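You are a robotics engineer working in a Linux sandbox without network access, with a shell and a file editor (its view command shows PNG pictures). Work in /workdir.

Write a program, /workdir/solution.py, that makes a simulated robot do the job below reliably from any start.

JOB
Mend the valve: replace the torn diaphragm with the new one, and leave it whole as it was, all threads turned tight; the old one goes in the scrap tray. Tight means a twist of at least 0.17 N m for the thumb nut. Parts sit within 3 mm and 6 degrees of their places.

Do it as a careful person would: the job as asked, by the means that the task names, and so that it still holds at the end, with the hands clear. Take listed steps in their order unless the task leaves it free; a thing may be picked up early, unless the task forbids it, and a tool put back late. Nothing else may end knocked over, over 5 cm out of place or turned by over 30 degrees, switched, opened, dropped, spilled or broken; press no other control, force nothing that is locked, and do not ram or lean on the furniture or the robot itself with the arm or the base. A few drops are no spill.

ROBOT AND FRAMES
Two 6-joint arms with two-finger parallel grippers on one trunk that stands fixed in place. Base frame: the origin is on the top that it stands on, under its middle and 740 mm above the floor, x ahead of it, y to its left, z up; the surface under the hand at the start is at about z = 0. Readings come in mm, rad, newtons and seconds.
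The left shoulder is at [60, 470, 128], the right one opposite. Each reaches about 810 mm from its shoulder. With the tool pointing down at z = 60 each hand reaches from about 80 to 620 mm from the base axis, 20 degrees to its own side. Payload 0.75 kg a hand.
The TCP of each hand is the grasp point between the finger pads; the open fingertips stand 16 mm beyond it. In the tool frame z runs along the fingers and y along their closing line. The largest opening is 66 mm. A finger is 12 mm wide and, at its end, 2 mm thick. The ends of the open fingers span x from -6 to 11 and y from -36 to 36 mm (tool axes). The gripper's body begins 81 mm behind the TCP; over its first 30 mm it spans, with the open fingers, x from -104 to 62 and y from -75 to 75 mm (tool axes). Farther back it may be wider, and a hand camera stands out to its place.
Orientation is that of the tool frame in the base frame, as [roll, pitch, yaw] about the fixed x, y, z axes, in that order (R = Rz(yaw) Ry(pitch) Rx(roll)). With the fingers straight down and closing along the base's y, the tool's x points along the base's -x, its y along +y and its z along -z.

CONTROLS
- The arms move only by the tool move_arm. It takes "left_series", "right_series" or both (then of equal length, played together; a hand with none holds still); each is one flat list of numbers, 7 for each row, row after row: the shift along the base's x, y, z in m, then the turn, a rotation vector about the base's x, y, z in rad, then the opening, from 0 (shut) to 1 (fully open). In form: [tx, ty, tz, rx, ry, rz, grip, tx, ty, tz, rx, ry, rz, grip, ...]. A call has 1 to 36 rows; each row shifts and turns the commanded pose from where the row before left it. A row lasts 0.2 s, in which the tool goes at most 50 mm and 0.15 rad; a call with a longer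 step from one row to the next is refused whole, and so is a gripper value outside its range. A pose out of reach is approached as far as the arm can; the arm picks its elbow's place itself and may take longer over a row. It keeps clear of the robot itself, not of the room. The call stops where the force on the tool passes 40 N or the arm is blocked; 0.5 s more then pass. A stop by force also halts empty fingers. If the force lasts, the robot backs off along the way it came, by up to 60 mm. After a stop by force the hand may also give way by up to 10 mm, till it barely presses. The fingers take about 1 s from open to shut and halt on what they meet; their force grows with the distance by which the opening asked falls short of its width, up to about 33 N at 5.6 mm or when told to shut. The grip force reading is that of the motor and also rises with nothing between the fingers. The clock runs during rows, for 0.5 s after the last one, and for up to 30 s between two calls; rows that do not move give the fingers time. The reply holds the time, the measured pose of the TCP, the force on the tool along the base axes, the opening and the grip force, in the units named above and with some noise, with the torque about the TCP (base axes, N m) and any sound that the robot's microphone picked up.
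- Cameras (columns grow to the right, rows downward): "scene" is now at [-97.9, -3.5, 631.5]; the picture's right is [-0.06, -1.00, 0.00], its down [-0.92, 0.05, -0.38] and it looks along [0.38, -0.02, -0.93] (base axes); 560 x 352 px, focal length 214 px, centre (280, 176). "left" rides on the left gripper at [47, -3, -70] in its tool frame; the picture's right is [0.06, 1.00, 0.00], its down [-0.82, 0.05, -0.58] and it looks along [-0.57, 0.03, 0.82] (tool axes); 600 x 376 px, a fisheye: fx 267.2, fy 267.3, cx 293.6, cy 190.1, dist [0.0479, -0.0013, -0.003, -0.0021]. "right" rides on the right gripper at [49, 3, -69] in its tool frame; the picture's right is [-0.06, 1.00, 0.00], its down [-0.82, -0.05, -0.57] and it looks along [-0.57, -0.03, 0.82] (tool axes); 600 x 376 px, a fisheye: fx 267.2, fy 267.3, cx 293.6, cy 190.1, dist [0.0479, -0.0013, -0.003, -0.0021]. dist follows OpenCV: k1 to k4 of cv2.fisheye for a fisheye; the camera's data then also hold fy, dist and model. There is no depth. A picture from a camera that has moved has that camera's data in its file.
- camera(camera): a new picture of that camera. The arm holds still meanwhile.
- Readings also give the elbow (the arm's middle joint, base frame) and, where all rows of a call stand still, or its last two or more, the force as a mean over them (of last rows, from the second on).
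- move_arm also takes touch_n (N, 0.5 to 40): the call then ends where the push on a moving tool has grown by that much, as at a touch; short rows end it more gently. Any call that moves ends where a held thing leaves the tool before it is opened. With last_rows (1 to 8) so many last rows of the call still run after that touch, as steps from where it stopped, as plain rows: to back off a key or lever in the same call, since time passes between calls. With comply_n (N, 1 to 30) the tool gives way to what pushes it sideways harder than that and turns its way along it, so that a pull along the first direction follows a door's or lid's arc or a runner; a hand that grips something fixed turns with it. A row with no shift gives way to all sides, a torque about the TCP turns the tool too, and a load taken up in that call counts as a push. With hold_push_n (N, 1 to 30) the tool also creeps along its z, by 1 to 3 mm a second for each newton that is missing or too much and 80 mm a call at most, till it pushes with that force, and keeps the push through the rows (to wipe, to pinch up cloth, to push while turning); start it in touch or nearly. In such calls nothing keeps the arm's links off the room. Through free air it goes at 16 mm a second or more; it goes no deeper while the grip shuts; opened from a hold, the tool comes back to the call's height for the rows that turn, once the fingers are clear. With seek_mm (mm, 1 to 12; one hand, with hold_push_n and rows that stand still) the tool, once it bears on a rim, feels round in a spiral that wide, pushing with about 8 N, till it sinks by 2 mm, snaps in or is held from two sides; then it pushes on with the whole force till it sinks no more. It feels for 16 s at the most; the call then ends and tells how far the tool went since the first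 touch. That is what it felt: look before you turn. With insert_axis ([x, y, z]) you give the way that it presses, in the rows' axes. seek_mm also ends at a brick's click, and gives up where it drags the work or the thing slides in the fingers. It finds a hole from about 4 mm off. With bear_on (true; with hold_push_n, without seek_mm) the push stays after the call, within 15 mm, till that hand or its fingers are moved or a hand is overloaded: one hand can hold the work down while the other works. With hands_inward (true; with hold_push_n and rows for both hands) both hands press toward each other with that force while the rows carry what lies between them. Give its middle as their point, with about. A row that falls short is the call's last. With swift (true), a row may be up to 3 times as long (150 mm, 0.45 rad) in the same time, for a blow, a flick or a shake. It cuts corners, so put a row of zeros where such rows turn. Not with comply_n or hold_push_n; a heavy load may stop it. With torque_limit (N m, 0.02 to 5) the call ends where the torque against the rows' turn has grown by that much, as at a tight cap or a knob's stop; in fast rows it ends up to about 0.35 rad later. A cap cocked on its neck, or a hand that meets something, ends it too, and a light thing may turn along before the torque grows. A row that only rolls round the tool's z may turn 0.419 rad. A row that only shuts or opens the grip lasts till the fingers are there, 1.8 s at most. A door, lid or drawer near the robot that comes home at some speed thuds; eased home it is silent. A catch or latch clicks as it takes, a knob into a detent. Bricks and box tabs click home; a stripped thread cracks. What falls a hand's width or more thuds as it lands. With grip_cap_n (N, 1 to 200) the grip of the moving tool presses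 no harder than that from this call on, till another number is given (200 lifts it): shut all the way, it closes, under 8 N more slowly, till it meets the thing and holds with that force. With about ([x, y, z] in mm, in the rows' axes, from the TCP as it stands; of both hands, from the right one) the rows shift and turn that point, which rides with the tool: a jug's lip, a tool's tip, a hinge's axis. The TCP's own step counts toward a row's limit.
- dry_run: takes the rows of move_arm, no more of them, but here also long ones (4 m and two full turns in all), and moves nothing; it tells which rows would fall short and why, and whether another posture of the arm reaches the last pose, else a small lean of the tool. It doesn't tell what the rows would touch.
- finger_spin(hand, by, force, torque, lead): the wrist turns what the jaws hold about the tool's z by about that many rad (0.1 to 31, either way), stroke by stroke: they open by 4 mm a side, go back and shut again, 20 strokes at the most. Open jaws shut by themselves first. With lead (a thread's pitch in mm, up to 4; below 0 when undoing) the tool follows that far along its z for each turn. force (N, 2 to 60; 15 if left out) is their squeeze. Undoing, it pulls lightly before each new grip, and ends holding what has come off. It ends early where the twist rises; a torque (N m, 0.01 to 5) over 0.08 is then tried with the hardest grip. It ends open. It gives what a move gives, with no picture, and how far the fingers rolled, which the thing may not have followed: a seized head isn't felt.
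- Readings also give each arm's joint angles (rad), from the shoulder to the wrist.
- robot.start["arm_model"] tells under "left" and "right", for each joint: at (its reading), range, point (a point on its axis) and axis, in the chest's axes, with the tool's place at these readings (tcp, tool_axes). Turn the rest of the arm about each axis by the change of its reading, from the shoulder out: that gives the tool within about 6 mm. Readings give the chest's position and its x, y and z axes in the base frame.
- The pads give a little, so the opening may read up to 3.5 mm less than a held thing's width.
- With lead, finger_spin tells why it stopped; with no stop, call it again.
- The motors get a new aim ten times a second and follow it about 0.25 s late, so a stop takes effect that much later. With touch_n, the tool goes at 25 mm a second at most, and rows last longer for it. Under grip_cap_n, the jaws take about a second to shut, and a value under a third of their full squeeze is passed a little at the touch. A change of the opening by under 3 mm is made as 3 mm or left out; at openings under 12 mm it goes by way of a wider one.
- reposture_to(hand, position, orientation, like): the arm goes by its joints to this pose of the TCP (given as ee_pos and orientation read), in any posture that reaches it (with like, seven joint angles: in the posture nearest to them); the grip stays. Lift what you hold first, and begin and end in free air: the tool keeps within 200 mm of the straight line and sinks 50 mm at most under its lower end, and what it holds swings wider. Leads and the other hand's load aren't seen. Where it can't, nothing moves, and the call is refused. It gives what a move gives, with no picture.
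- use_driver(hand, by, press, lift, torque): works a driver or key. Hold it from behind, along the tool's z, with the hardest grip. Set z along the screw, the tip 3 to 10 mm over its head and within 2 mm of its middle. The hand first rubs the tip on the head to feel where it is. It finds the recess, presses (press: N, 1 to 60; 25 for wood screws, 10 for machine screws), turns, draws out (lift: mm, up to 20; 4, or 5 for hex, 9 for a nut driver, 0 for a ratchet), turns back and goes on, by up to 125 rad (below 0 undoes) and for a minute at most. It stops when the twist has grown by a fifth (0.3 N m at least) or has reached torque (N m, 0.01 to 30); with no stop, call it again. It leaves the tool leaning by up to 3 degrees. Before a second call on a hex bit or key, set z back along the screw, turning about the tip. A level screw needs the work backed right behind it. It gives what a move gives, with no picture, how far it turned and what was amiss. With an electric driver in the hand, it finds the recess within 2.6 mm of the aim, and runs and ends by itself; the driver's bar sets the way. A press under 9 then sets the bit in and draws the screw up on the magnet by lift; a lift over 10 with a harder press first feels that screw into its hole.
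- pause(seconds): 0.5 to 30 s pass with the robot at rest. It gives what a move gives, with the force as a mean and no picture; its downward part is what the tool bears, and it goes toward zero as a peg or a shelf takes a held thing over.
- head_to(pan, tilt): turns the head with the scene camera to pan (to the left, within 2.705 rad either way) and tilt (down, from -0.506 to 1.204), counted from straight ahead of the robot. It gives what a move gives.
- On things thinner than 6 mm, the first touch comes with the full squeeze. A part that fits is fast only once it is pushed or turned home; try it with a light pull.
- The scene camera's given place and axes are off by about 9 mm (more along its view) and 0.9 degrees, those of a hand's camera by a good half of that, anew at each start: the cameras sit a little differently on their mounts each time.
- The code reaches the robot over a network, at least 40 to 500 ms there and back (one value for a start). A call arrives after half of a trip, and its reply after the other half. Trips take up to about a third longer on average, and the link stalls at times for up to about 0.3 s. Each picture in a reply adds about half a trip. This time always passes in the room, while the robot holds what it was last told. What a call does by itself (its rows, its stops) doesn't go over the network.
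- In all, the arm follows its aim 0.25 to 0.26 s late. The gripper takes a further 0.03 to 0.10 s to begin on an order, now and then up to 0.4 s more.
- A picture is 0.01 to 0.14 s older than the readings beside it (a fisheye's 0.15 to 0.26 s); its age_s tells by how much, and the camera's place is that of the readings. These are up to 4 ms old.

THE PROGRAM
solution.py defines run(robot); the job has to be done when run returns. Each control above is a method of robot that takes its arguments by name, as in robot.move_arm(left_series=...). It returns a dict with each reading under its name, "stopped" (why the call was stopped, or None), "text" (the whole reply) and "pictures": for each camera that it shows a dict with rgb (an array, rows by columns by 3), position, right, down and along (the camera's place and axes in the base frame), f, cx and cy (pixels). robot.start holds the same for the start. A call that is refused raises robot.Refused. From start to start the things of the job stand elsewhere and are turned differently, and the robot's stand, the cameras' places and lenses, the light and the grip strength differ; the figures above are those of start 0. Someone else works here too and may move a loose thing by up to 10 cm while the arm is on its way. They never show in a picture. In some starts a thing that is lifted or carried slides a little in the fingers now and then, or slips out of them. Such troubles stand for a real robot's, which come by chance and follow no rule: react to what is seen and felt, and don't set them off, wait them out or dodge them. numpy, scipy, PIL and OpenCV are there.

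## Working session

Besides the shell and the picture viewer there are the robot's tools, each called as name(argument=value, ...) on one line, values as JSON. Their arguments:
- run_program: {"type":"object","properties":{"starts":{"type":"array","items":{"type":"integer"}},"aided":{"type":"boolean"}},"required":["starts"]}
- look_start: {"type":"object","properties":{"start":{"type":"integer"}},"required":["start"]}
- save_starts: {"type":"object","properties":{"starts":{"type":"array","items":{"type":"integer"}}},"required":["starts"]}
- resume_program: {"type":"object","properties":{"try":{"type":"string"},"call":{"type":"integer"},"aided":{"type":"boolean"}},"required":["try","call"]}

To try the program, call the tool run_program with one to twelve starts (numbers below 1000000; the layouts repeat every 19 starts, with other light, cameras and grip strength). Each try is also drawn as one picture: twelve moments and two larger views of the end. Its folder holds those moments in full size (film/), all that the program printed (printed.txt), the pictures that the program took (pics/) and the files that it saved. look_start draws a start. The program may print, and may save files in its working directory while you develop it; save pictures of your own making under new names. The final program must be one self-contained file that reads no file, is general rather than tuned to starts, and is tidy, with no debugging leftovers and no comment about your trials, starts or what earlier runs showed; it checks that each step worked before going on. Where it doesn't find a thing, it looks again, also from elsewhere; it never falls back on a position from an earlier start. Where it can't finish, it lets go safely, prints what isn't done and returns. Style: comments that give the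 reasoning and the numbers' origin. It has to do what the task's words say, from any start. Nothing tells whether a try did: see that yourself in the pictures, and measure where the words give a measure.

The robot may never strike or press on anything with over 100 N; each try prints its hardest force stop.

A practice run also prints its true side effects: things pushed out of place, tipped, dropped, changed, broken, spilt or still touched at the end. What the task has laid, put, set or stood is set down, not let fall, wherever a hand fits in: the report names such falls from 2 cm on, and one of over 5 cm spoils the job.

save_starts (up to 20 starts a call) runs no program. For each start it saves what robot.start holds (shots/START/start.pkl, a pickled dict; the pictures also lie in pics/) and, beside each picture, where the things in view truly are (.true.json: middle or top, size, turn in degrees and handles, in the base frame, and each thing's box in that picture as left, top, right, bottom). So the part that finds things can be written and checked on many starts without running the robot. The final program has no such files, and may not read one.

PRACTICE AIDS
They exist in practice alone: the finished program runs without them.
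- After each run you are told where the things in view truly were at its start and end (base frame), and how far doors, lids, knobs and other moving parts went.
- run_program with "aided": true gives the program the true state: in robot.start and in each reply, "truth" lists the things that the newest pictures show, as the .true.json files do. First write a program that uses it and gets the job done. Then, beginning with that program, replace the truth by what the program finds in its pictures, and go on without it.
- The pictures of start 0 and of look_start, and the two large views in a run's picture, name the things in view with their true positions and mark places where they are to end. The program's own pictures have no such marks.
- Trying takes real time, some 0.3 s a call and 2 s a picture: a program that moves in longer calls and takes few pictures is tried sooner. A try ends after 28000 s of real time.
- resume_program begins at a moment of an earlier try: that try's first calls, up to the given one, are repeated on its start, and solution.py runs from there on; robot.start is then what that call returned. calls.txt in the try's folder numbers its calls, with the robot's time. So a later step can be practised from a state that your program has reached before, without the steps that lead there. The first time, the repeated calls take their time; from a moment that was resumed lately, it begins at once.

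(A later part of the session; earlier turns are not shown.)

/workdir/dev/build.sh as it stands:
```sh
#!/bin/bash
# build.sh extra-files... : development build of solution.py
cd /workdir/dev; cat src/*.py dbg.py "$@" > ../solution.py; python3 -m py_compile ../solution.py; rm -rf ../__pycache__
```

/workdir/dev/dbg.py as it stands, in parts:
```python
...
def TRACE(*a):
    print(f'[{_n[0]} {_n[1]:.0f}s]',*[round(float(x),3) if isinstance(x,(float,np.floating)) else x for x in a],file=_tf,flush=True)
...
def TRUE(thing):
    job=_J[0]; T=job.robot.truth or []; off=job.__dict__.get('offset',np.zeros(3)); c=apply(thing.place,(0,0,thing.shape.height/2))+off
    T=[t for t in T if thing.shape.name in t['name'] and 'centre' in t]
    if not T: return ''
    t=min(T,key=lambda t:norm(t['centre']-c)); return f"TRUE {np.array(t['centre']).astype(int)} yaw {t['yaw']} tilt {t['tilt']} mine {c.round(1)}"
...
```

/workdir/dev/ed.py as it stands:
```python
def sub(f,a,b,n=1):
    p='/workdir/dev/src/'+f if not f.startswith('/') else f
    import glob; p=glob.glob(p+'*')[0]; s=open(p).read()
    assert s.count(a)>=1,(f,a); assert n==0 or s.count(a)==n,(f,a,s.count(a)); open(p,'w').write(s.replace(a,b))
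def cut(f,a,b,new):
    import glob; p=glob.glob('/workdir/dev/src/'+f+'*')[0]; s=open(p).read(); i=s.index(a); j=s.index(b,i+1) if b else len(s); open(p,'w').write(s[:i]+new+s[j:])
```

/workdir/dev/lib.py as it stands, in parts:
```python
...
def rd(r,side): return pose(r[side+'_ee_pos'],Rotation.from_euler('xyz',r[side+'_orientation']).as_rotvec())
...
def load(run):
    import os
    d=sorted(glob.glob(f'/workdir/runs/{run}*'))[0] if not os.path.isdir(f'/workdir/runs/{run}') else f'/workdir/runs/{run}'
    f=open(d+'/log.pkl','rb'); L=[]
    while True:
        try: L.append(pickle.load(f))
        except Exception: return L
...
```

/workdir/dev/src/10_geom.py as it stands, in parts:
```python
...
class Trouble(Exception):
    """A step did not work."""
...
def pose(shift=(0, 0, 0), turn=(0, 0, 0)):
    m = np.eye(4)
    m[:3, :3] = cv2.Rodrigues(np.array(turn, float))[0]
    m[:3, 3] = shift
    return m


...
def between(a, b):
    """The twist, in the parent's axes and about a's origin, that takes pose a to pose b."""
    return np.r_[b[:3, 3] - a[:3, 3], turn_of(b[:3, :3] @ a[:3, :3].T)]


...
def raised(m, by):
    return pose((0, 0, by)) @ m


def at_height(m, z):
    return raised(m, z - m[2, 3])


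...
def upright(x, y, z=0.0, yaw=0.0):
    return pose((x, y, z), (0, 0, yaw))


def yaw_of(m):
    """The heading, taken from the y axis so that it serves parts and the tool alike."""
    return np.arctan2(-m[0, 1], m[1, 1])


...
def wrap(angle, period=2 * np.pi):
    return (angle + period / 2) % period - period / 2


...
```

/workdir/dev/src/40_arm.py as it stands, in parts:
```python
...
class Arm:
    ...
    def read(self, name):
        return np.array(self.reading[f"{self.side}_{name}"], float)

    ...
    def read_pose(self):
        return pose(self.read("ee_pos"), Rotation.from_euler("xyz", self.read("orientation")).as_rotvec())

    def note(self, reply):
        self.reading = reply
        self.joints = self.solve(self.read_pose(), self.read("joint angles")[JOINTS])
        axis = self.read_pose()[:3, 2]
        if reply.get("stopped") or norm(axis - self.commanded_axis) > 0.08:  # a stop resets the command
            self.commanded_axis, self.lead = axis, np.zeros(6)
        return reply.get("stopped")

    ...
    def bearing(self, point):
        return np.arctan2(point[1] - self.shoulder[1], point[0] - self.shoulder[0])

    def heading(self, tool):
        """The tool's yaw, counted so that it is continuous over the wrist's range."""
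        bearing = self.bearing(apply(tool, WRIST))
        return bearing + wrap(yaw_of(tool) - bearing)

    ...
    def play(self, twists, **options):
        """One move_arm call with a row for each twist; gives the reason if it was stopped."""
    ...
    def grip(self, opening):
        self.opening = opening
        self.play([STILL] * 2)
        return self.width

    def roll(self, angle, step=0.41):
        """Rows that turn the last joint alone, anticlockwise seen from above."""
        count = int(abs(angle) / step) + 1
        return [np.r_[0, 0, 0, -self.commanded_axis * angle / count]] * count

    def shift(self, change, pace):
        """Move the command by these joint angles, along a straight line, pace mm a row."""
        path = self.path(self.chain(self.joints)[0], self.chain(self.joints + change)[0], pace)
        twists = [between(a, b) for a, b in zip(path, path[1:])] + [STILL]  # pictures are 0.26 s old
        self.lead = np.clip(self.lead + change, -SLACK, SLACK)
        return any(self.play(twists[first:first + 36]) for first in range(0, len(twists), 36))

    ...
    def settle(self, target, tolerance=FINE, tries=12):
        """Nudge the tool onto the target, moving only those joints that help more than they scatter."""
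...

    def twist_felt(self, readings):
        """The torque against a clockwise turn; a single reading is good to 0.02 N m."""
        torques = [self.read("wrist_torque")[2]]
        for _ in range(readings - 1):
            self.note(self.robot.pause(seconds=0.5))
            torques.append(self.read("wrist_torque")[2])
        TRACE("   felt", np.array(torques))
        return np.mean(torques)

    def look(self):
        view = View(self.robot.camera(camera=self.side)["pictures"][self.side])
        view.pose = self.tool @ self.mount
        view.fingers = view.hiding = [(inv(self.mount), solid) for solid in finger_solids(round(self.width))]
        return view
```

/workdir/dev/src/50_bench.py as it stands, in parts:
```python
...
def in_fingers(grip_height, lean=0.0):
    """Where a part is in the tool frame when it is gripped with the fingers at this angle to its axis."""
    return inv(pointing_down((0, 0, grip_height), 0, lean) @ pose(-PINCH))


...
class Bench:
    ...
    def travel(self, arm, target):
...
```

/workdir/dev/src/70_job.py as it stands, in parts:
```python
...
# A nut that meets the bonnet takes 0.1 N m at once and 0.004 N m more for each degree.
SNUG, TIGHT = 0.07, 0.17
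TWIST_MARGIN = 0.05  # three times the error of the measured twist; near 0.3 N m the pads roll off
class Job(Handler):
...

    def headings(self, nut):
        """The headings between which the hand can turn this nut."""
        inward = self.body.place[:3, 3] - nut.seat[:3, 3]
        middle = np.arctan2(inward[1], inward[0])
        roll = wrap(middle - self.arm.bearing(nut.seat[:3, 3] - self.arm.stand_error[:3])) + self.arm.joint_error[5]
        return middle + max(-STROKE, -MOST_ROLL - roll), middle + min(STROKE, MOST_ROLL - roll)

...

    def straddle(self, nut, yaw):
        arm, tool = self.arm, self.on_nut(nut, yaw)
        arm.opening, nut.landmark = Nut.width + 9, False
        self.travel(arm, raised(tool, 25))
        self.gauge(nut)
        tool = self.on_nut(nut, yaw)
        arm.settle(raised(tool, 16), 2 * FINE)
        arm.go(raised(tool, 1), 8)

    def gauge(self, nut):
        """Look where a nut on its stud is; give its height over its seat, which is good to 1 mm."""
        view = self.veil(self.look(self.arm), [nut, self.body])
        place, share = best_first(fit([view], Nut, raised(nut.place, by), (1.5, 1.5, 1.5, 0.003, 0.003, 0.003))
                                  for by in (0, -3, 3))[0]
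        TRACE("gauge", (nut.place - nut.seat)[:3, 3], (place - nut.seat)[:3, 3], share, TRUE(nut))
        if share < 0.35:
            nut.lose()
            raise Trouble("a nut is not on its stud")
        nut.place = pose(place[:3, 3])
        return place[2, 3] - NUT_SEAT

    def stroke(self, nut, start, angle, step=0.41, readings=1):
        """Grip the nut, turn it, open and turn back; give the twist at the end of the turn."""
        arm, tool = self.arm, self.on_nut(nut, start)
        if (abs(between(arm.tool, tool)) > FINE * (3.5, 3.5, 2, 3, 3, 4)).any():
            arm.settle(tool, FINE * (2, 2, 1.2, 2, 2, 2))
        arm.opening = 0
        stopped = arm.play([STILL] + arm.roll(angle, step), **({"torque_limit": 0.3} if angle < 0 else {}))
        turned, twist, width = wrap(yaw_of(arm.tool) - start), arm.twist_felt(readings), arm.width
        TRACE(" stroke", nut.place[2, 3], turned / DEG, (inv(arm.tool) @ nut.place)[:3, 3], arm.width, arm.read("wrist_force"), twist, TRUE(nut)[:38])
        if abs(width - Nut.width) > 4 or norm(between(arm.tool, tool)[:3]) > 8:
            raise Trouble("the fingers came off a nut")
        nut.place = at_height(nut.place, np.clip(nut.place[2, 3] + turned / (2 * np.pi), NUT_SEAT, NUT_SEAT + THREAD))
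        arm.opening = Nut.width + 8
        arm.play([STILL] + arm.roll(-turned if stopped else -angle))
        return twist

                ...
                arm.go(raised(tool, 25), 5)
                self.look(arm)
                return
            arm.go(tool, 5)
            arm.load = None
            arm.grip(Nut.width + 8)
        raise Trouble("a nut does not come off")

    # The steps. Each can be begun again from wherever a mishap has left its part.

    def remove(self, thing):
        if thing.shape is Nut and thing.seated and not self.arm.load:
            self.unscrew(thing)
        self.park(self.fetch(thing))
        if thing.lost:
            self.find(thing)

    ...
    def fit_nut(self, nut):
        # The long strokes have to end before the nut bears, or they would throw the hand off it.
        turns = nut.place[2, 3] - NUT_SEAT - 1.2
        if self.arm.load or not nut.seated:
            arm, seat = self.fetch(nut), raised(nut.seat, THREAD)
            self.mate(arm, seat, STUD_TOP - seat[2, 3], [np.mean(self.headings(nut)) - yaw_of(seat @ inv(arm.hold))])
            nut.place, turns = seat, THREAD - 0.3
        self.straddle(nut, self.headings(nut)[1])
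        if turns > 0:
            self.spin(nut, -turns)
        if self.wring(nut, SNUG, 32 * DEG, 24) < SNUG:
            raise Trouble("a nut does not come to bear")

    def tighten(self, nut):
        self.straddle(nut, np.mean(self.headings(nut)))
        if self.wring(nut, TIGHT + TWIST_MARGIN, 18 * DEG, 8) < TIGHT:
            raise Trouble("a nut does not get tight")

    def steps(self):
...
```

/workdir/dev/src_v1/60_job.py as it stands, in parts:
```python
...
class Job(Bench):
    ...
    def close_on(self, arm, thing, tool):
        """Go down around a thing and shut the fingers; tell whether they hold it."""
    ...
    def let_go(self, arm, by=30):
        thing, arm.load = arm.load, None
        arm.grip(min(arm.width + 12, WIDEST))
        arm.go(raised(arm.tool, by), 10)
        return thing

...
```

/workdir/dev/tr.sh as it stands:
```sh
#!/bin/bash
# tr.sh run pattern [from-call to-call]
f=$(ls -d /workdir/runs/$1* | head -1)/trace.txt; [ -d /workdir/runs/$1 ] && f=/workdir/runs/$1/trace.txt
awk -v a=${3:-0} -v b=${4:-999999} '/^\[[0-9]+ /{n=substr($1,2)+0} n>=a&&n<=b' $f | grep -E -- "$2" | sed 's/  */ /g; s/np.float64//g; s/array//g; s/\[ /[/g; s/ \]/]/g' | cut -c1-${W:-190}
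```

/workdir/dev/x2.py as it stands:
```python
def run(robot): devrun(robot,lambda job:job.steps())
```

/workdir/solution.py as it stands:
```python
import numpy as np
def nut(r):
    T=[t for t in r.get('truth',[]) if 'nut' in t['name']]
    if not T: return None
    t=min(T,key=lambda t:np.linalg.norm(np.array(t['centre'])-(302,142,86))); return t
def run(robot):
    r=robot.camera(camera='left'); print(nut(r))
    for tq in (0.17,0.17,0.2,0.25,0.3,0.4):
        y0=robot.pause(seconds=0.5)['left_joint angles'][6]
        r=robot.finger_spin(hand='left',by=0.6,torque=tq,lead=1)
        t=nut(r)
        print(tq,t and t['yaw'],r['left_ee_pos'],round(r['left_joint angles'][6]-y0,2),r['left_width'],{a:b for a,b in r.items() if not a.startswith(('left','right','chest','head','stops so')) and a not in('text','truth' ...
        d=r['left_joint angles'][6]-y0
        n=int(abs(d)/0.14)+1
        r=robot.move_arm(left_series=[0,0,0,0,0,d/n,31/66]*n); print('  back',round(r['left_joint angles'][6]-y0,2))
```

```bash
cd /workdir/dev && python3 - <<'EOF'
from lib import *
L=load('020'); prev=None; k=0
for e in L:
    if e[1]=='move_arm':
        r=e[3]; rows=np.array(e[2]['left_series']).reshape(-1,7); tot=rows[:,3:6].sum(0)
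        if r.get('stopped'): print(e[0],'STOP',r['stopped'][28:60],rd(r,'left')[:2,2]/DEG)
        if prev is not None and abs(tot[2])>40*DEG and not rows[:,:3].any():
            k+=1
            if k%16<2:
                dq=(np.array(r['left_joint angles'])-prev['left_joint angles'])[JOINTS]
                print(e[0],round(tot[2]/DEG),'axis',(-tot[:2]/tot[2]/DEG).round(1),'meas',(rd(prev,'left')[:2,2]/DEG).round(1),(rd(r,'left')[:2,2]/DEG).round(1),(dq*1000).round(),np.array(r['left_ee_pos'])-prev['left_ee_pos'])
        prev=r
EOF
```

```text
752 -85 axis [1.2 0.4] meas [0.9 0.6] [0.8 0.8] [   -3.     2.    -1.    -2.     3. -1480.] [ 1.4  1.9 -0.3]
768 85 axis [1.2 0.5] meas [0.1 1.8] [0.3 1.4] [   2.    0.    0.    2.   -5. 1471.] [ 0.1 -2.   0. ]
769 -85 axis [1.2 0.5] meas [0.3 1.4] [0.2 1.7] [   -2.     0.     1.    -2.     4. -1474.] [0.7 2.  0. ]
788 85 axis [ 2.7 -0.9] meas [1.6 0.5] [1.6 0.3] [   9.    0.    0.    2.   -2. 1469.] [-2.5 -2.8  0.2]
789 -85 axis [ 2.7 -0.9] meas [1.6 0.3] [1.8 0.5] [   -7.     0.     0.    -5.     0. -1473.] [ 2.7  2.7 -0.3]
810 85 axis [2.1 0. ] meas [0.8 1.3] [1.2 0.8] [   2.    0.    0.    0.   -9. 1477.] [ 1.  -1.7  0.1]
873 STOP : the torque grew by the amount  [ 1.48 -0.08]
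881 STOP : the torque grew by the amount  [ 1.06 -0.39]
885 STOP : the torque grew by the amount  [ 0.79 -0.5 ]
891 STOP : the torque grew by the amount  [ 1.36 -0.08]
897 STOP : the torque grew by the amount  [ 0.87 -0.33]
905 STOP : the torque grew by the amount  [ 0.55 -0.56]
909 STOP : the torque grew by the amount  [ 0.42 -0.59]
960 -85 axis [ 2.4 -0.4] meas [1.1 0.7] [1.9 1.1] [   12.     7.   -10.   -15.     7. -1463.] [-1.6 -2.   0.1]
992 85 axis [ 2.7 -1.2] meas [2.2 0.8] [0.9 1. ] [  -7.    0.    0.   16.    7. 1458.] [-1.2  1.4 -0.1]
993 -85 axis [ 2.7 -1.2] meas [0.9 1. ] [2.1 0.8] [    9.    -1.     0.   -18.    -7. -1458.] [ 0.6 -1.3  0.2]
1024 85 axis [ 3.  -1.8] meas [2.1 0.5] [1.4 0.3] [  -9.    0.   -6.   14.    5. 1462.] [1.6 0.3 1.6]
1028 -85 axis [ 3.1 -2. ] meas [1.1 0.4] [2.1 0.5] [   14.     2.    -4.   -19.    -3. -1466.] [-1.6 -2.4 -0.1]
1061 85 axis [ 3.  -1.7] meas [2.4 0.4] [1.3 0.5] [  -4.    0.   -2.   18.    9. 1445.] [-2.   0.5  0.7]
1074 STOP : the torque grew by the amount  [1.69 0.5 ]
1079 STOP : the torque grew by the amount  [1.01 0.01]
1084 STOP : the torque grew by the amount  [0.81 0.04]
1090 STOP : the torque grew by the amount  [ 0.7  -0.11]
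1124 STOP : it sank and bears again, or is [1.01 0.99]
1143 -46 axis [0.  0.8] meas [0.8 0.6] [0.1 0.5] [  -7.    0.    0.   12.    3. -796.] [ 0.5  1.1 -0.4]
1166 46 axis [0.2 0.5] meas [0.1 0.5] [0.4 0.7] [  1.  -2.   0.  -7.   0. 792.] [0.4 0.2 0. ]
1167 -46 axis [0.2 0.5] meas [0.4 0.7] [0.1 0.5] [  -1.    2.   -2.    5.    0. -794.] [ 0.  -0.7  0.2]
1198 46 axis [0.  0.8] meas [-0.2  1.2] [0.4 1.2] [  9.   0.   0. -10.  -4. 800.] [-1.1 -2.   0. ]
1199 -46 axis [0.  0.8] meas [0.4 1.2] [-0.1  1.2] [  -9.    0.    2.    8.    2. -795.] [ 1.1  1.8 -0.3]
1231 46 axis [0.3 0.4] meas [0.1 0.3] [0.6 0.3] [  0.   0.   2.  -7.  -4. 788.] [ 1.5  0.2 -0.4]
1235 -46 axis [0.4 0.2] meas [0.9 0.4] [0.3 0.2] [  -7.    0.    0.   12.    0. -794.] [ 0.7  0.6 -0.3]
1267 46 axis [ 0.5 -0.1] meas [0.1 0.3] [0.7 0.2] [  7.   0.  -2.  -9.  -4. 792.] [ 0.2 -1.2  0.3]
1268 -46 axis [ 0.5 -0.1] meas [0.7 0.2] [0.3 0.2] [  -5.    0.    0.    9.    2. -790.] [ 0.4  1.  -0.1]
1288 46 axis [0.2 0.6] meas [0.1 0.3] [0.5 0.7] [  0.   0.   4.  -9.  -4. 787.] [ 1.2  1.3 -1. ]
1292 -46 axis [0.1 0.7] meas [0.9 0.5] [0.  0.4] [  -8.    0.    0.   16.    7. -803.] [0.5 1.9 0.2]
1382 STOP : it sank and bears again, or is [0.27 2.99]
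1418 -87 axis [-2.3 -0.9] meas [1.  0.7] [-1.4 -3.5] [  -34.   -28.    46.    77.   -63. -1588.] [-1.9 -0.2 -1.7]
1419 87 axis [-2.3 -0.9] meas [-1.4 -3.5] [1.1 0.8] [  30.   23.  -30.  -78.   54. 1579.] [ 2.2  4.  -0.6]
1462 -87 axis [-1.7 -0.9] meas [1.2 1.4] [-0.8 -2.2] [  -33.   -30.    43.    66.   -56. -1566.] [-0.7  2.  -1.1]
1463 87 axis [-1.7 -0.9] meas [-0.8 -2.2] [1.5 0.9] [  30.   28.  -42.  -68.   44. 1569.] [ 2.5 -2.4  0.8]
1480 -87 axis [-1.7 -0.9] meas [1.5 1. ] [-0.9 -2.9] [  -30.   -26.    37.    71.   -55. -1574.] [-1.9 -0.4 -1.1]
1481 87 axis [-1.7 -0.9] meas [-0.9 -2.9] [1.8 0.8] [  33.   22.  -33.  -77.   48. 1580.] [1.3 0.4 1.2]
```

```bash
cd /workdir/dev && python3 - <<'EOF'
from ed import *
cut('40','    def roll(self, angle, step=0.41):','    def shift(','''    def roll(self, angle, step=0.41, **options):
        """Let the fingers get to their opening, then turn the last joint alone, anticlockwise seen from above."""
        count, before = int(abs(angle) / step) + 1, self.read_pose()
        stopped = self.play([STILL] + [np.r_[0, 0, 0, -self.commanded_axis * angle / count]] * count, **options)
        if self.opening and not stopped:  # a free hand that wobbles shows how far off the axis was
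            wobble, chord = complex(*(self.read_pose() - before)[:2, 2]), 1 - np.exp(-1j * angle)
            off = wobble * chord.conjugate() / (abs(chord) ** 2 + 0.5)
            self.commanded_axis = self.commanded_axis + (off.real, off.imag, 0)
            self.commanded_axis /= norm(self.commanded_axis)
        return stopped

''')
cut('40','    def twist_felt(','    def look(','')
cut('70','    def straddle(','    def gauge(','''    def straddle(self, nut):
        """Bring the open fingers down around a nut, in mid stroke, where they have the most room."""
        arm = self.arm
        arm.opening, nut.landmark = Nut.width + 16, False
        self.travel(arm, raised(self.on_nut(nut), 25))
        self.gauge(nut)
        arm.settle(raised(self.on_nut(nut), 16), 3 * FINE)
        arm.go(raised(self.on_nut(nut), 1), 8)
        arm.opening = Nut.width + 8

''')
cut('70','    def headings(','    def straddle(','''    def heading(self, nut):
        """The hand's heading in mid stroke, and how far it can turn to either side of that."""
        inward = self.body.place[:3, 3] - nut.seat[:3, 3]
        middle = np.arctan2(inward[1], inward[0])
        roll = wrap(middle - self.arm.bearing(nut.seat[:3, 3] - self.arm.stand_error[:3])) + self.arm.joint_error[5]
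        least, most = max(-STROKE, -MOST_ROLL - roll), min(STROKE, MOST_ROLL - roll)
        return middle + (most + least) / 2, (most - least) / 2

    def on_nut(self, nut, turn=0.0):
        """The tool pose on a nut; its axis is set so that the nut is amid the pads in mid stroke."""
        middle = upright(*nut.place[:3, 3], self.heading(nut)[0]) @ inv(in_fingers(Nut.grip_height))
        return middle @ pose(turn=(0, 0, -turn))

''')
cut('70','    def stroke(','    # The steps.','''    def stroke(self, nut, angle, slack=2.0, **options):
        """Grip the nut, turn it, open and turn back; give the torque against a clockwise turn at its end."""
        arm, tool = self.arm, self.on_nut(nut, -angle / 2)
        tolerance = FINE * (1.8, 1.8, 1, 2, 2, 3)
        if (abs(between(arm.tool, tool)) > slack * tolerance).any():
            arm.settle(tool, tolerance)
        if norm(between(arm.tool, tool)[:3]) > 4:
            raise Trouble("the fingers do not get around a nut")
        arm.opening = 0
        stopped = arm.roll(angle, **options)
        turned, twist = wrap(yaw_of(arm.tool) - yaw_of(tool)), arm.read("wrist_torque")[2]
        TRACE(" stroke", nut.place[2, 3], turned / DEG, (inv(arm.tool) @ nut.place)[:3, 3], arm.width, arm.read("wrist_force"), twist, TRUE(nut)[:38])
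        if abs(arm.width - Nut.width) > 4 or norm(between(arm.tool, tool)[:3]) > 8:
            raise Trouble("the fingers came off a nut")
        nut.place = at_height(nut.place, np.clip(nut.place[2, 3] + turned / (2 * np.pi), NUT_SEAT, NUT_SEAT + THREAD))
        arm.opening = Nut.width + 8
        arm.roll(-turned if stopped else -angle)
        return options.get("torque_limit", 0.0) if stopped else twist

    def spin(self, nut, turns):
        """Turn a free-running nut in long strokes, anticlockwise if turns is positive."""
        count = int(abs(np.pi * turns / self.heading(nut)[1])) + 1
        guard = {"torque_limit": 0.3} if turns < 0 else {}
        for done in range(count):
            if done % 9 == 0:
                self.arm.play([STILL])
                self.gauge(nut)
            if self.stroke(nut, 2 * np.pi * turns / count, **guard) > 0.15 and guard:
                break

    def wring(self, nut, wanted, times, angle, strokes):
        """Turn a nut on in short, slow strokes till it has taken this twist so many times; give what it took."""
        arm, idle, twists = self.arm, [], [0.0] * times
        # The wrist's own friction shows after a turn with open fingers.
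        arm.settle(self.on_nut(nut, angle / 2 + 0.15), 2 * FINE)
        arm.roll(-0.15, 0.1)
        for _ in range(6):
            arm.note(self.robot.pause(seconds=0.5))
            idle.append(arm.read("wrist_torque")[2])
        self.gauge(nut)
        while len(twists) < times + strokes and sorted(twists)[-times] < wanted:
            twists.append(self.stroke(nut, -angle, 1.0, step=0.1) - np.mean(idle))
        TRACE("WRUNG", np.array(twists[times:]), np.mean(idle))
        self.let_go(arm)
        if self.gauge(nut) > 2:
            raise Trouble("a nut is not down on the bonnet")
        nut.place, nut.landmark = nut.seat, True
        return sorted(twists)[-times]

    def unscrew(self, nut):
        arm, turns = self.arm, max(NUT_SEAT + THREAD - nut.place[2, 3], 0) + 0.3
        self.straddle(nut)
        for _ in range(8):
            self.spin(nut, turns)
            arm.go(self.on_nut(nut))
            turns = max(THREAD - self.gauge(nut), 0.7)
            if turns > 1.5:
                continue
            tool = self.on_nut(nut)
            self.close_on(arm, nut, tool)
            # A nut that still hangs on its thread holds the hand back by 2 N for each mm.
            for _ in range(4):
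                arm.play([np.r_[0, 0, 2, 0, 0, 0]] * 2 + [STILL])
                if arm.read("wrist_force")[2] < -13:
                    break
            else:
                arm.go(raised(tool, 25), 5)
                self.look(arm)
                return
            arm.go(tool, 5)
            arm.load = None
            arm.grip(Nut.width + 8)
        raise Trouble("a nut does not come off")

''')
sub('70','[np.mean(self.headings(nut)) - yaw_of(seat @ inv(arm.hold))]','[self.heading(nut)[0] - yaw_of(seat @ inv(arm.hold))]')
sub('70','self.straddle(nut, self.headings(nut)[1])','self.straddle(nut)')
sub('70','self.straddle(nut, np.mean(self.headings(nut)))','self.straddle(nut)')
sub('70','self.wring(nut, SNUG, 32 * DEG, 24)','self.wring(nut, SNUG, 1, 32 * DEG, 24)')
sub('70','self.wring(nut, TIGHT + TWIST_MARGIN, 18 * DEG, 8)','self.wring(nut, TIGHT + TWIST_MARGIN, 2, 18 * DEG, 8)')
sub('70','SNUG, TIGHT = 0.07, 0.17','SNUG, TIGHT = 0.09, 0.17')
EOF
grep -n "headings\|twist_felt" src/*.py; ./build.sh x2.py
```

```text
(no output)
```

run_program(starts=[0,1,2,3,4,5], aided=true)

```text
start 0: the program ran to its end; ended at 1033 s after 712 calls; force stops 0; side effects: valve torn was dropped, not set down; picture: runs/022_start0/film.png
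truly, at the start (base frame, mm): new diaphragm middle [143.0, 216.0, 12.0], turned 10.0 degrees; valve bonnet middle [260.0, 100.0, 106.0], turned -90.0 degrees; thumb nut middle [218.0, 142.0, 85.0], turned -90.0 degrees; thumb nut middle [302.0, 142.0, 85.0], turned -90.0 degrees; thumb nut middle [218.0, 58.0, 85.0], turned -90.0 degrees; thumb nut middle [302.0, 58.0, 85.0], turned -90.0 degrees; scrap tray top [227.0, -143.0, 4.0], turned -54.0 degrees; leaflet middle [495.0, 97.0, 133.0], turned -92.0 degrees
truly, at the end (base frame, mm): new diaphragm middle [143.0, 216.0, 12.0], turned 10.0 degrees; valve spring middle [84.0, 104.0, 13.0], turned -21.0 degrees; valve bonnet middle [303.0, 382.0, 36.0], turned -90.0 degrees; thumb nut middle [84.0, 165.0, 8.0], turned 38.0 degrees; thumb nut middle [202.0, 285.0, 8.0], turned 113.0 degrees; thumb nut middle [146.0, 125.0, 8.0], turned -37.0 degrees; thumb nut middle [145.0, 46.0, 8.0], turned 170.0 degrees; torn diaphragm middle [180.0, -62.0, 13.0], turned -178.0 degrees; scrap tray top [228.0, -144.0, 4.0], turned -55.0 degrees
Trying again: the scrap tray is not where it was.
Trying again: the scrap tray is not where it was.
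Trying again: the torn diaphragm slipped out of the fingers.
Trying again: neither hand can get at the torn diaphragm.
Trying again: neither hand can get at the torn diaphragm.
Trying again: neither hand can get at the torn diaphragm.
FAILED in step 7 Trouble('neither hand can get at the torn diaphragm')

start 1: the program ran to its end; ended at 1091 s after 732 calls; force stops 0; side effects: none; picture: runs/022_start1/film.png
truly, at the start (base frame, mm): new diaphragm middle [101.0, -89.0, 12.0], turned 87.0 degrees; valve bonnet middle [210.0, 50.0, 106.0], turned -90.0 degrees; thumb nut middle [168.0, 92.0, 85.0], turned -90.0 degrees; thumb nut middle [252.0, 92.0, 85.0], turned -90.0 degrees; thumb nut middle [168.0, 8.0, 85.0], turned -90.0 degrees; thumb nut middle [252.0, 8.0, 85.0], turned -90.0 degrees; scrap tray top [151.0, -244.0, 4.0], turned 60.0 degrees; leaflet middle [458.0, 190.0, 133.0], turned -77.0 degrees; scrap tray middle [151.0, -244.0, 11.0], turned 60.0 degrees
truly, at the end (base frame, mm): new diaphragm middle [101.0, -89.0, 12.0], turned 87.0 degrees; valve spring middle [100.0, 70.0, 13.0], turned -37.0 degrees; valve bonnet middle [-82.0, 208.0, 36.0], turned -84.0 degrees; thumb nut middle [39.0, 169.0, 8.0], turned 52.0 degrees; thumb nut middle [98.0, 130.0, 8.0], turned 113.0 degrees; thumb nut middle [99.0, 210.0, 8.0], turned -127.0 degrees; thumb nut middle [195.0, 251.0, 8.0], turned -119.0 degrees; torn diaphragm middle [359.0, 5.0, 12.0], turned 118.0 degrees; scrap tray top [151.0, -244.0, 4.0], turned 60.0 degrees; leaflet middle [458.0, 190.0, 133.0], turned -77.0 degrees; scrap tray middle [151.0, -244.0, 11.0], turned 60.0 degrees
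Trying again: the scrap tray is not where it was.
Trying again: the scrap tray is not where it was.
Trying again: the scrap tray is not where it was.
Trying again: the scrap tray is not where it was.
Trying again: the scrap tray is not where it was.
Trying again: the scrap tray is not where it was.
FAILED in step 7 Trouble('the scrap tray is not where it was')

start 2: the program ran to its end; ended at 1088 s after 725 calls; force stops 0; side effects: none; picture: runs/022_start2/film.png
truly, at the start (base frame, mm): new diaphragm middle [33.0, 138.0, 12.0], turned 1.0 degrees; valve bonnet middle [210.0, 150.0, 106.0], turned -90.0 degrees; thumb nut middle [168.0, 192.0, 85.0], turned -90.0 degrees; thumb nut middle [252.0, 192.0, 85.0], turned -90.0 degrees; thumb nut middle [168.0, 108.0, 85.0], turned -90.0 degrees; thumb nut middle [252.0, 108.0, 85.0], turned -90.0 degrees; scrap tray top [180.0, -180.0, 4.0], turned -90.0 degrees; leaflet middle [452.0, 220.0, 133.0], turned -87.0 degrees; scrap tray middle [180.0, -180.0, 11.0], turned -90.0 degrees
truly, at the end (base frame, mm): new diaphragm middle [209.0, 151.0, 76.0], turned 89.0 degrees; valve spring middle [276.0, 316.0, 13.0], turned 83.0 degrees; valve bonnet middle [-92.0, 219.0, 36.0], turned -92.0 degrees; thumb nut middle [-157.0, 246.0, 8.0], turned -21.0 degrees; thumb nut middle [86.0, 221.0, 8.0], turned 127.0 degrees; thumb nut middle [87.0, 82.0, 8.0], turned 22.0 degrees; thumb nut middle [108.0, 304.0, 8.0], turned -147.0 degrees; torn diaphragm middle [178.0, -175.0, 16.0], turned 60.0 degrees; scrap tray top [180.0, -180.0, 4.0], turned -90.0 degrees; leaflet middle [452.0, 220.0, 133.0], turned -87.0 degrees
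Trying again: the spring is not where it was.
Trying again: neither hand can get at the spring.
Trying again: neither hand can get at the spring.
Trying again: neither hand can get at the spring.
Trying again: neither hand can get at the spring.
Trying again: neither hand can get at the spring.
FAILED in step 9 Trouble('neither hand can get at the spring')

start 3: the program ran to its end; ended at 2808 s after 1941 calls; force stops 0; side effects: none; picture: runs/022_start3/film.png
truly, at the start (base frame, mm): new diaphragm middle [313.0, -44.0, 12.0], turned 87.0 degrees; valve bonnet middle [90.0, -150.0, 106.0], turned 90.0 degrees; thumb nut middle [132.0, -192.0, 85.0], turned 90.0 degrees; thumb nut middle [48.0, -192.0, 85.0], turned 90.0 degrees; thumb nut middle [132.0, -108.0, 85.0], turned 90.0 degrees; thumb nut middle [48.0, -108.0, 85.0], turned 90.0 degrees; scrap tray top [120.0, 180.0, 4.0], turned 90.0 degrees
truly, at the end (base frame, mm): valve spring middle [89.0, -152.0, 83.0], turned 86.0 degrees; valve bonnet middle [91.0, -149.0, 106.0], turned 90.0 degrees; thumb nut middle [132.0, -192.0, 86.0], turned -76.0 degrees; thumb nut middle [48.0, -192.0, 86.0], turned 108.0 degrees; thumb nut middle [132.0, -108.0, 86.0], turned -174.0 degrees; thumb nut middle [48.0, -108.0, 86.0], turned 64.0 degrees; torn diaphragm middle [121.0, 185.0, 16.0], turned -60.0 degrees; scrap tray top [120.0, 180.0, 4.0], turned 90.0 degrees
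Trying again: the scrap tray is not where it was.
Trying again: a nut is not down on the bonnet.
Trying again: the thumb nut slipped out of the fingers.
Trying again: a nut does not get tight.
Trying again: a nut does not get tight.
Trying again: a nut does not get tight.
Trying again: a nut does not get tight.
Trying again: a nut does not get tight.
Trying again: a nut does not get tight.
ALL DONE

start 4: the program ran to its end; ended at 1553 s after 1025 calls; force stops 0; side effects: none; picture: runs/022_start4/film.png
truly, at the start (base frame, mm): new diaphragm middle [257.0, -30.0, 12.0], turned -120.0 degrees; valve bonnet middle [210.0, 150.0, 106.0], turned -90.0 degrees; thumb nut middle [168.0, 192.0, 85.0], turned -90.0 degrees; thumb nut middle [252.0, 192.0, 85.0], turned -90.0 degrees; thumb nut middle [168.0, 108.0, 85.0], turned -90.0 degrees; thumb nut middle [252.0, 108.0, 85.0], turned -90.0 degrees; scrap tray top [180.0, -180.0, 4.0], turned -90.0 degrees; leaflet middle [408.0, 258.0, 133.0], turned -96.0 degrees; scrap tray middle [180.0, -180.0, 11.0], turned -90.0 degrees
truly, at the end (base frame, mm): new diaphragm middle [210.0, 151.0, 76.0], turned -135.0 degrees; valve spring middle [209.0, 152.0, 83.0], turned 51.0 degrees; valve bonnet middle [-50.0, 169.0, 36.0], turned -91.0 degrees; thumb nut middle [51.0, 252.0, 8.0], turned -96.0 degrees; thumb nut middle [109.0, 289.0, 8.0], turned -126.0 degrees; thumb nut middle [90.0, 189.0, 8.0], turned -37.0 degrees; thumb nut middle [90.0, 108.0, 8.0], turned -159.0 degrees; torn diaphragm middle [182.0, -189.0, 16.0], turned 119.0 degrees; scrap tray top [180.0, -180.0, 4.0], turned -90.0 degrees; leaflet middle [408.0, 258.0, 133.0], turned -96.0 degrees; scrap tray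 middle [180.0, -180.0, 11.0], turned -90.0 degrees
Trying again: the spring did not stay in its place.
Trying again: the spring did not stay in its place.
Trying again: the spring did not stay in its place.
Trying again: the spring did not stay in its place.
Trying again: the spring did not stay in its place.
Trying again: the spring did not stay in its place.
FAILED in step 9 Trouble('the spring did not stay in its place')

start 5: the program ran to its end; ended at 2511 s after 1664 calls; force stops 0; side effects: none; picture: runs/022_start5/film.png
truly, at the start (base frame, mm): new diaphragm middle [262.0, -8.0, 12.0], turned 106.0 degrees; valve bonnet middle [160.0, 100.0, 106.0], turned -90.0 degrees; thumb nut middle [118.0, 142.0, 85.0], turned -90.0 degrees; thumb nut middle [202.0, 142.0, 85.0], turned -90.0 degrees; thumb nut middle [118.0, 58.0, 85.0], turned -90.0 degrees; thumb nut middle [202.0, 58.0, 85.0], turned -90.0 degrees; scrap tray top [130.0, -230.0, 4.0], turned -90.0 degrees; leaflet middle [448.0, 100.0, 133.0], turned -88.0 degrees; scrap tray middle [130.0, -230.0, 11.0], turned -90.0 degrees
truly, at the end (base frame, mm): valve bonnet middle [159.0, 101.0, 106.0], turned -90.0 degrees; thumb nut middle [118.0, 142.0, 86.0], turned 51.0 degrees; thumb nut middle [202.0, 142.0, 86.0], turned -9.0 degrees; thumb nut middle [118.0, 58.0, 86.0], turned 7.0 degrees; thumb nut middle [202.0, 58.0, 86.0], turned -22.0 degrees; torn diaphragm middle [124.0, -235.0, 16.0], turned -75.0 degrees; scrap tray top [130.0, -230.0, 4.0], turned -90.0 degrees; scrap tray middle [130.0, -230.0, 11.0], turned -90.0 degrees
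Trying again: the thumb nut is not where it was.
Trying again: a nut does not get tight.
Trying again: a nut does not get tight.
Trying again: a nut does not get tight.
Trying again: a nut does not get tight.
Trying again: a nut does not get tight.
Trying again: a nut does not get tight.
FAILED in step 15 Trouble('a nut does not get tight')
```

```bash
cd /workdir/dev; for r in 022_start3 022_start5; do echo $r; W=150 ./tr.sh $r 'WRUNG|STEP 1[1-9]|TROUBLE'; done
```

```text
022_start3
[701 1036s] TROUBLE the scrap tray is not where it was
[818 1194s] === STEP 11 screw on nut 1 cpu 21.429
[970 1420s] WRUNG [0.01 0.03 0.06 0.04 -0. 0.06 0.02 0.05 0.04 0.02 0.05 0.04 0.01 0.03 0.04 0.05 0.07 -0.01 0.01 0.04 0.03 0.06 0.05 -0.] 0.013
[973 1423s] TROUBLE a nut is not down on the bonnet
[1033 1512s] WRUNG [0. 0.06 0.02 0.01 0.03 0.06 0.09] -0.013
[1036 1515s] === STEP 12 screw on nut 2 cpu 24.052
[1166 1703s] WRUNG [0.02 0.1] 0.003
[1169 1706s] === STEP 13 screw on nut 3 cpu 26.794
[1179 1728s] TROUBLE the thumb nut slipped out of the fingers
[1349 1988s] WRUNG [0.04 0.04 0.05 0.22] -0.002
[1352 1992s] === STEP 14 screw on nut 4 cpu 36.813
[1462 2164s] WRUNG [0.04 -0. 0.1] 0.012
[1465 2167s] === STEP 15 tighten nut 1 cpu 39.336
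[1510 2228s] WRUNG [0.07 0.05 0.08 0.09 0.06 0.08 0.05 0.01] 0.003
[1513 2232s] TROUBLE a nut does not get tight
[1560 2293s] WRUNG [0.04 0.06 0.04 0.09 0.01 0.03 -0.06 0.05] 0.027
[1563 2296s] TROUBLE a nut does not get tight
[1598 2341s] WRUNG [-0.03 0.07 0.22 0.34] 0.007
[1601 2344s] === STEP 16 tighten nut 2 cpu 40.353
[1640 2400s] WRUNG [-0. 0.08 0.01 0.03 0.03 0.03 0.05 -0.01] 0.023
[1643 2404s] TROUBLE a nut does not get tight
[1700 2476s] WRUNG [0.05 0.01 0.02 0.06 0.05 0.07 0.05 0.07] 0.022
[1703 2479s] TROUBLE a nut does not get tight
[1754 2546s] WRUNG [0.02 0.06 0.02 0.04 0.07 0.03 0.03 0.04] 0.008
[1757 2549s] TROUBLE a nut does not get tight
[1801 2608s] WRUNG [0.05 0.03 0.02 -0.01 0.03 -0.01 0.05 0.07] 0.023
[1804 2611s] TROUBLE a nut does not get tight
[1859 2682s] WRUNG [0.05 0.06 0.04 0.01 0.05 0.17 0.29 0.23] 0.005
[1862 2685s] === STEP 17 tighten nut 3 cpu 43.189
[1896 2739s] WRUNG [0.25 0.11 0.18 0.19 0.15 0.19 0.11 0.1] 0.003
[1899 2742s] === STEP 18 tighten nut 4 cpu 43.676
[1935 2796s] WRUNG [0.03 0.01 0.02 0.04 -0.01 0.22 0.21 0.2] 0.012
022_start5
[769 1162s] === STEP 11 screw on nut 1 cpu 20.233
[877 1353s] WRUNG [0.37] -0.0
[880 1357s] === STEP 12 screw on nut 2 cpu 22.194
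[995 1540s] WRUNG [0.06 0.07 0.1] 0.003
[998 1543s] === STEP 13 screw on nut 3 cpu 24.251
[1002 1549s] TROUBLE the thumb nut is not where it was
[1163 1801s] WRUNG [0.12] 0.018
[1166 1804s] === STEP 14 screw on nut 4 cpu 30.932
[1317 2040s] WRUNG [0.04 0.11] 0.002
[1320 2043s] === STEP 15 tighten nut 1 cpu 35.071
[1375 2120s] WRUNG [-0.04 -0.02 -0.06 -0.07 -0.04 0.03 -0.04 0.01] -0.005
[1378 2124s] TROUBLE a nut does not get tight
[1422 2183s] WRUNG [-0.06 -0.01 -0.01 -0.03 -0.01 0.01 -0.1 -0.01] -0.015
[1425 2187s] TROUBLE a nut does not get tight
[1472 2250s] WRUNG [-0.07 0.02 0.02 -0.02 -0.04 -0.02 -0.04 -0.03] 0.012
[1475 2253s] TROUBLE a nut does not get tight
[1526 2320s] WRUNG [-0.02 0.02 -0.08 0.05 0.06 0.02 -0.05 -0.01] -0.01
[1529 2323s] TROUBLE a nut does not get tight
[1569 2379s] WRUNG [0.02 0.05 0.04 -0. -0.05 0.08 0.03 0.03] 0.003
[1572 2382s] TROUBLE a nut does not get tight
[1614 2440s] WRUNG [0.03 -0.05 -0.04 -0. -0.03 0.04 -0.02 -0.] -0.008
[1617 2443s] TROUBLE a nut does not get tight
[1658 2499s] WRUNG [0.02 0.03 0.03 -0. 0.04 0.03 0.06 -0.02] 0.002
```

```bash
cd /workdir/dev && W=130 ./tr.sh 022_start5 'stroke|gauge|reply' 845 880;  W=130 ./tr.sh 022_start5 'stroke|gauge|reply' 1320 1425; echo; W=130 ./tr.sh 022_start3 'stroke|gauge|reply' 840 975 | awk 'NR%3==0'
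```

```text
[847 1300s] stroke 80.405 -84.484 [1.83 -0.06 24.52] 22.2 [0.8 -10.6 -5.9] 0.06 TRUE [118 58 87] yaw -62.0 tilt 0 mi
[849 1305s] stroke 80.17 -84.714 [2.55 0.17 23.05] 22.5 [1.8 -13.3 -8.] 0.04 TRUE [118 58 87] yaw -152.0 tilt 0 m
[852 1308s] gauge [-0.26 -0.77 1.94] [-0.48 -0.5 1.38] 0.964 TRUE [118 58 87] yaw -153.0 tilt 0 mine [117.4 57.6 87.4]
[853 1311s] stroke 79.383 -84.714 [3.16 0.22 24.24] 22.5 [2.3 -10.7 -8.6] 0.07 TRUE [118 58 87] yaw 118.0 tilt 0 mi
[855 1316s] stroke 79.147 -84.198 [3.65 0.3 23.98] 22.5 [1.4 -13.5 -9.5] 0.1 TRUE [118 58 87] yaw 28.0 tilt 0 min
[857 1320s] stroke 78.914 -84.197 [3.54 0.24 25.11] 22.2 [1.3 -10.9 -7.3] 0.06 TRUE [118 58 86] yaw -62.0 tilt 0 mi
[859 1325s] stroke 78.68 -84.428 [3.09 0.3 24.15] 22.5 [1.8 -10.7 -9.] 0.07 TRUE [118 58 86] yaw -152.0 tilt 0 m
[861 1330s] stroke 78.445 -84.598 [3.09 -0.06 24.79] 22.5 [1.4 -11.3 -9.8] 0.07 TRUE [118 58 86] yaw 118.0 tilt 0 mi
[863 1334s] stroke 78.21 -83.914 [3.6 0.43 24.21] 22.5 [2.3 -15.9 -10.] 0.17 TRUE [118 58 86] yaw 29.0 tilt 0 min
[875 1349s] gauge [-0.48 -0.5 0.] [-0.58 -0.97 0.92] 0.855 TRUE [118 58 86] yaw 28.0 tilt 0 mine [117.2 57.8 85.5]
[876 1352s] stroke 78.924 -29.266 [4.6 -0.09 23.12] 22.2 [0.6 -2.2 -0.7] 0.37 TRUE [118 58 86] yaw 10.0 tilt 0 min
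[880 1357s] gauge [-0.58 -0.97 0.84] [-0.16 -0.5 0.14] 0.942 TRUE [118 58 86] yaw 10.0 tilt 0 mine [117.1 57.4 86.3]
[1320 2043s] gauge [-0.35 -0.44 0.] [-0.31 -0.44 -0.13] 1.0 TRUE [202 58 86] yaw -22.0 tilt 0 mine [201.3 57.2 85.5]
[1325 2055s] gauge [0. 0. 0.] [-0.36 -0.78 0.37] 0.906 TRUE [118 58 86] yaw 10.0 tilt 0 mine [117.7 58.3 85.5]
[1336 2068s] gauge [-0.36 -0.78 0.37] [-0.4 -0.81 0.08] 0.839 TRUE [118 58 86] yaw 10.0 tilt 0 mine [117.3 57.6 85.9]
[1342 2075s] stroke 78.079 -17.564 [5.36 -0.22 22.48] 22.5 [1.6 -1. 3.] -0.04 TRUE [118 58 86] yaw 10.0 tilt 0 min
[1346 2081s] stroke 78.03 -17.961 [4.23 -0.12 23.54] 22.5 [0.7 1.8 0.3] -0.03 TRUE [118 58 86] yaw 10.0 tilt 0 min
[1352 2088s] stroke 78.0 -18.129 [5.39 -0.04 23.96] 22.5 [0.2 0.9 0.5] -0.06 TRUE [118 58 86] yaw 10.0 tilt 0 min
[1355 2093s] stroke 78.0 -18.075 [2.16 -0.08 23.77] 22.5 [0.1 1.6 -0.3] -0.07 TRUE [118 58 86] yaw 10.0 tilt 0 min
[1358 2097s] stroke 78.0 -17.155 [4.2 -0.17 23.76] 22.8 [1.3 -1.3 -0.2] -0.04 TRUE [118 58 86] yaw 10.0 tilt 0 min
[1363 2104s] stroke 78.0 -17.034 [7.4 -0.01 22.43] 22.5 [2. -5.4 0.2] 0.03 TRUE [118 58 86] yaw 10.0 tilt 0 min
[1369 2113s] stroke 78.0 -17.959 [5.32 0.11 22.46] 22.5 [2.6 -3.5 0.5] -0.04 TRUE [118 58 86] yaw 10.0 tilt 0 min
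[1374 2119s] stroke 78.0 -17.434 [6.35 0.03 23.24] 22.5 [2.2 1.2 0.3] 0.0 TRUE [118 58 86] yaw 10.0 tilt 0 min
[1378 2124s] gauge [-0.4 -0.81 0.] [-0.1 -0.24 -0.46] 0.962 TRUE [118 58 86] yaw 10.0 tilt 0 mine [117.3 57.5 85.5]
[1384 2131s] gauge [0. 0. 0.] [-0.24 -0.67 0.17] 0.887 TRUE [118 58 86] yaw 10.0 tilt 0 mine [117.7 58.3 85.5]
[1395 2144s] gauge [-0.24 -0.67 0.17] [-0.28 -0.86 0.66] 0.857 TRUE [118 58 86] yaw 10.0 tilt 0 mine [117.4 57.7 85.7]
[1398 2148s] stroke 78.665 -17.961 [2.41 -0.14 23.7] 22.5 [-1.1 3.6 -0.4] -0.07 TRUE [118 58 86] yaw 10.0 tilt 0 min
[1401 2153s] stroke 78.615 -17.437 [6.22 0.14 23.82] 22.5 [1.1 -3.2 0.4] -0.02 TRUE [118 58 86] yaw 10.0 tilt 0 min
[1404 2157s] stroke 78.566 -17.785 [3.48 -0.11 23.89] 22.5 [1.7 -0.8 -0.4] -0.03 TRUE [118 58 86] yaw 10.0 tilt 0 min
[1406 2160s] stroke 78.517 -17.787 [3.49 -0.22 23.94] 22.5 [1.2 -0.1 -0.9] -0.04 TRUE [118 58 86] yaw 10.0 tilt 0 min
[1409 2165s] stroke 78.468 -17.44 [6.38 -0.15 22.25] 22.5 [1.7 -6.2 -0.1] -0.02 TRUE [118 58 86] yaw 10.0 tilt 0 min
[1413 2171s] stroke 78.419 -17.728 [4.55 -0.13 23.13] 22.8 [-0.3 1. -0.3] 0.0 TRUE [118 58 86] yaw 10.0 tilt 0 min
[1418 2178s] stroke 78.37 -18.07 [5.45 -0.06 23.07] 22.5 [0.7 -1.1 -0.2] -0.12 TRUE [118 58 86] yaw 10.0 tilt 0 min
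[1421 2182s] stroke 78.32 -17.957 [3.52 0.13 23.74] 22.5 [1.4 0.4 0.] -0.02 TRUE [118 58 86] yaw 10.0 tilt 0 min
[1425 2187s] gauge [-0.28 -0.86 0.27] [-0.19 -0.84 0.79] 0.907 TRUE [118 58 86] yaw 10.0 tilt 0 mine [117.4 57.5 85.8]

[852 1240s] stroke 84.098 -84.718 [3.33 -0.12 23.2] 23.5 [3.1 -14. 4.8] 0.1 TRUE [48 -192 91] yaw 39.0 tilt 0 
[858 1251s] stroke 83.39 -85.123 [4.11 -0.34 24.32] 23.0 [0.9 -13.9 10.6] 0.07 TRUE [48 -192 91] yaw 168.0 tilt 0
[864 1262s] stroke 82.681 -84.488 [7.37 -0.16 25.53] 22.1 [2.9 -12.5 8.5] 0.16 TRUE [48 -192 90] yaw -66.0 tilt 0
[888 1293s] stroke 81.823 -31.332 [3.17 0.07 23.79] 23.5 [-0.1 -7. 8.] 0.04 TRUE [48 -192 90] yaw -116.0 tilt 
[898 1309s] stroke 81.563 -31.608 [2.13 0.28 23.66] 23.5 [1. -4.9 -0.3] 0.01 TRUE [48 -192 90] yaw 154.0 tilt 0
[907 1324s] stroke 81.303 -31.387 [3.83 0.16 23.82] 23.5 [0.3 -7.7 4.] 0.06 TRUE [48 -192 89] yaw 66.0 tilt 0 
[918 1341s] stroke 81.042 -31.493 [2.46 0.3 23.93] 23.5 [-0.2 -3.8 3.9] 0.06 TRUE [48 -192 89] yaw -25.0 tilt 0
[932 1361s] stroke 80.781 -31.347 [1.82 0.25 23.53] 23.5 [0.2 -1.9 8.2] 0.04 TRUE [48 -192 89] yaw -114.0 tilt 
[944 1380s] stroke 80.521 -31.641 [3.82 0.17 23.74] 23.5 [0.8 -8.7 7.2] 0.08 TRUE [48 -192 89] yaw 156.0 tilt 0
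[959 1401s] stroke 80.256 -31.017 [3.93 -0.15 23.7] 23.5 [1.3 -9.2 8.3] 0.05 TRUE [48 -192 88] yaw 66.0 tilt 0 
[967 1415s] stroke 79.994 -31.35 [3.88 -0.01 24.4] 23.5 [1.2 -8.2 7.3] 0.06 TRUE [48 -192 88] yaw -25.0 tilt 0
```

```bash
cd /workdir/dev && python3 - <<'EOF'
from lib import *
import re
for run,side in (('022_start3','right'),('022_start5','left'),('020','left')):
    L=load(run); R={e[0]:e for e in L if e[1]=='move_arm'}; X=[]
    d=sorted(glob.glob(f'/workdir/runs/{run}*'))[0]
    for l in open(d+'/trace.txt'):
        m=re.match(r'\[(\d+) \d+s\]\s+stroke ([\d.]+) ([-\d.]+) \[\s*([-\d.]+)',l)
        if m and float(m[2])>79.3 and float(m[3])<-25:
            r=R.get(int(m[1]))
            if not r: continue
            r=r[3]; T=rd(r,side)[:3,:3]; F=T.T@r[side+'_wrist_force']; M=T.T@r[side+'_wrist_torque']
            X.append([r[side+'_wrist_torque'][2],-M[2],F[1],F[1]*float(m[4]),F[0],abs(F[2]),np.hypot(F[0],F[1])])
    X=np.array(X); print(run,len(X),'z',X[:,0].mean().round(3),X[:,0].std().round(3),'axis',X[:,1].mean().round(3),X[:,1].std().round(3),'Fy',X[:,2].mean().round(1),X[:,2].std().round(1))
    for cols in ([2],[3],[3,4,5,6]):
        A=np.c_[X[:,cols],np.ones(len(X))]; c=np.linalg.lstsq(A,X[:,1],rcond=None)[0]; print('  ',cols,(c*1000).round(2),(X[:,1]-A@c).std().round(3))
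EOF
```

```text
022_start3 103 z 0.057 0.035 axis 0.056 0.037 Fy -6.1 4.4
   [2] [-5.42 22.34] 0.028
   [3] [-1.31 27.34] 0.022
   [3, 4, 5, 6] [-1.55 -1.05 -0.36 -1.39 35.38] 0.021
022_start5 92 z 0.045 0.026 axis 0.046 0.026 Fy -5.2 4.9
   [2] [-2.81 31.56] 0.022
   [3] [-0.98 31.64] 0.021
   [3, 4, 5, 6] [-0.66 -0.41  0.83  0.76 25.99] 0.021
020 105 z 0.022 0.024 axis 0.023 0.025 Fy -2.5 3.0
   [2] [-3.81 13.99] 0.022
   [3] [-1.35 14.43] 0.022
   [3, 4, 5, 6] [-1.6  -2.08  0.82 -1.37 14.83] 0.021
```

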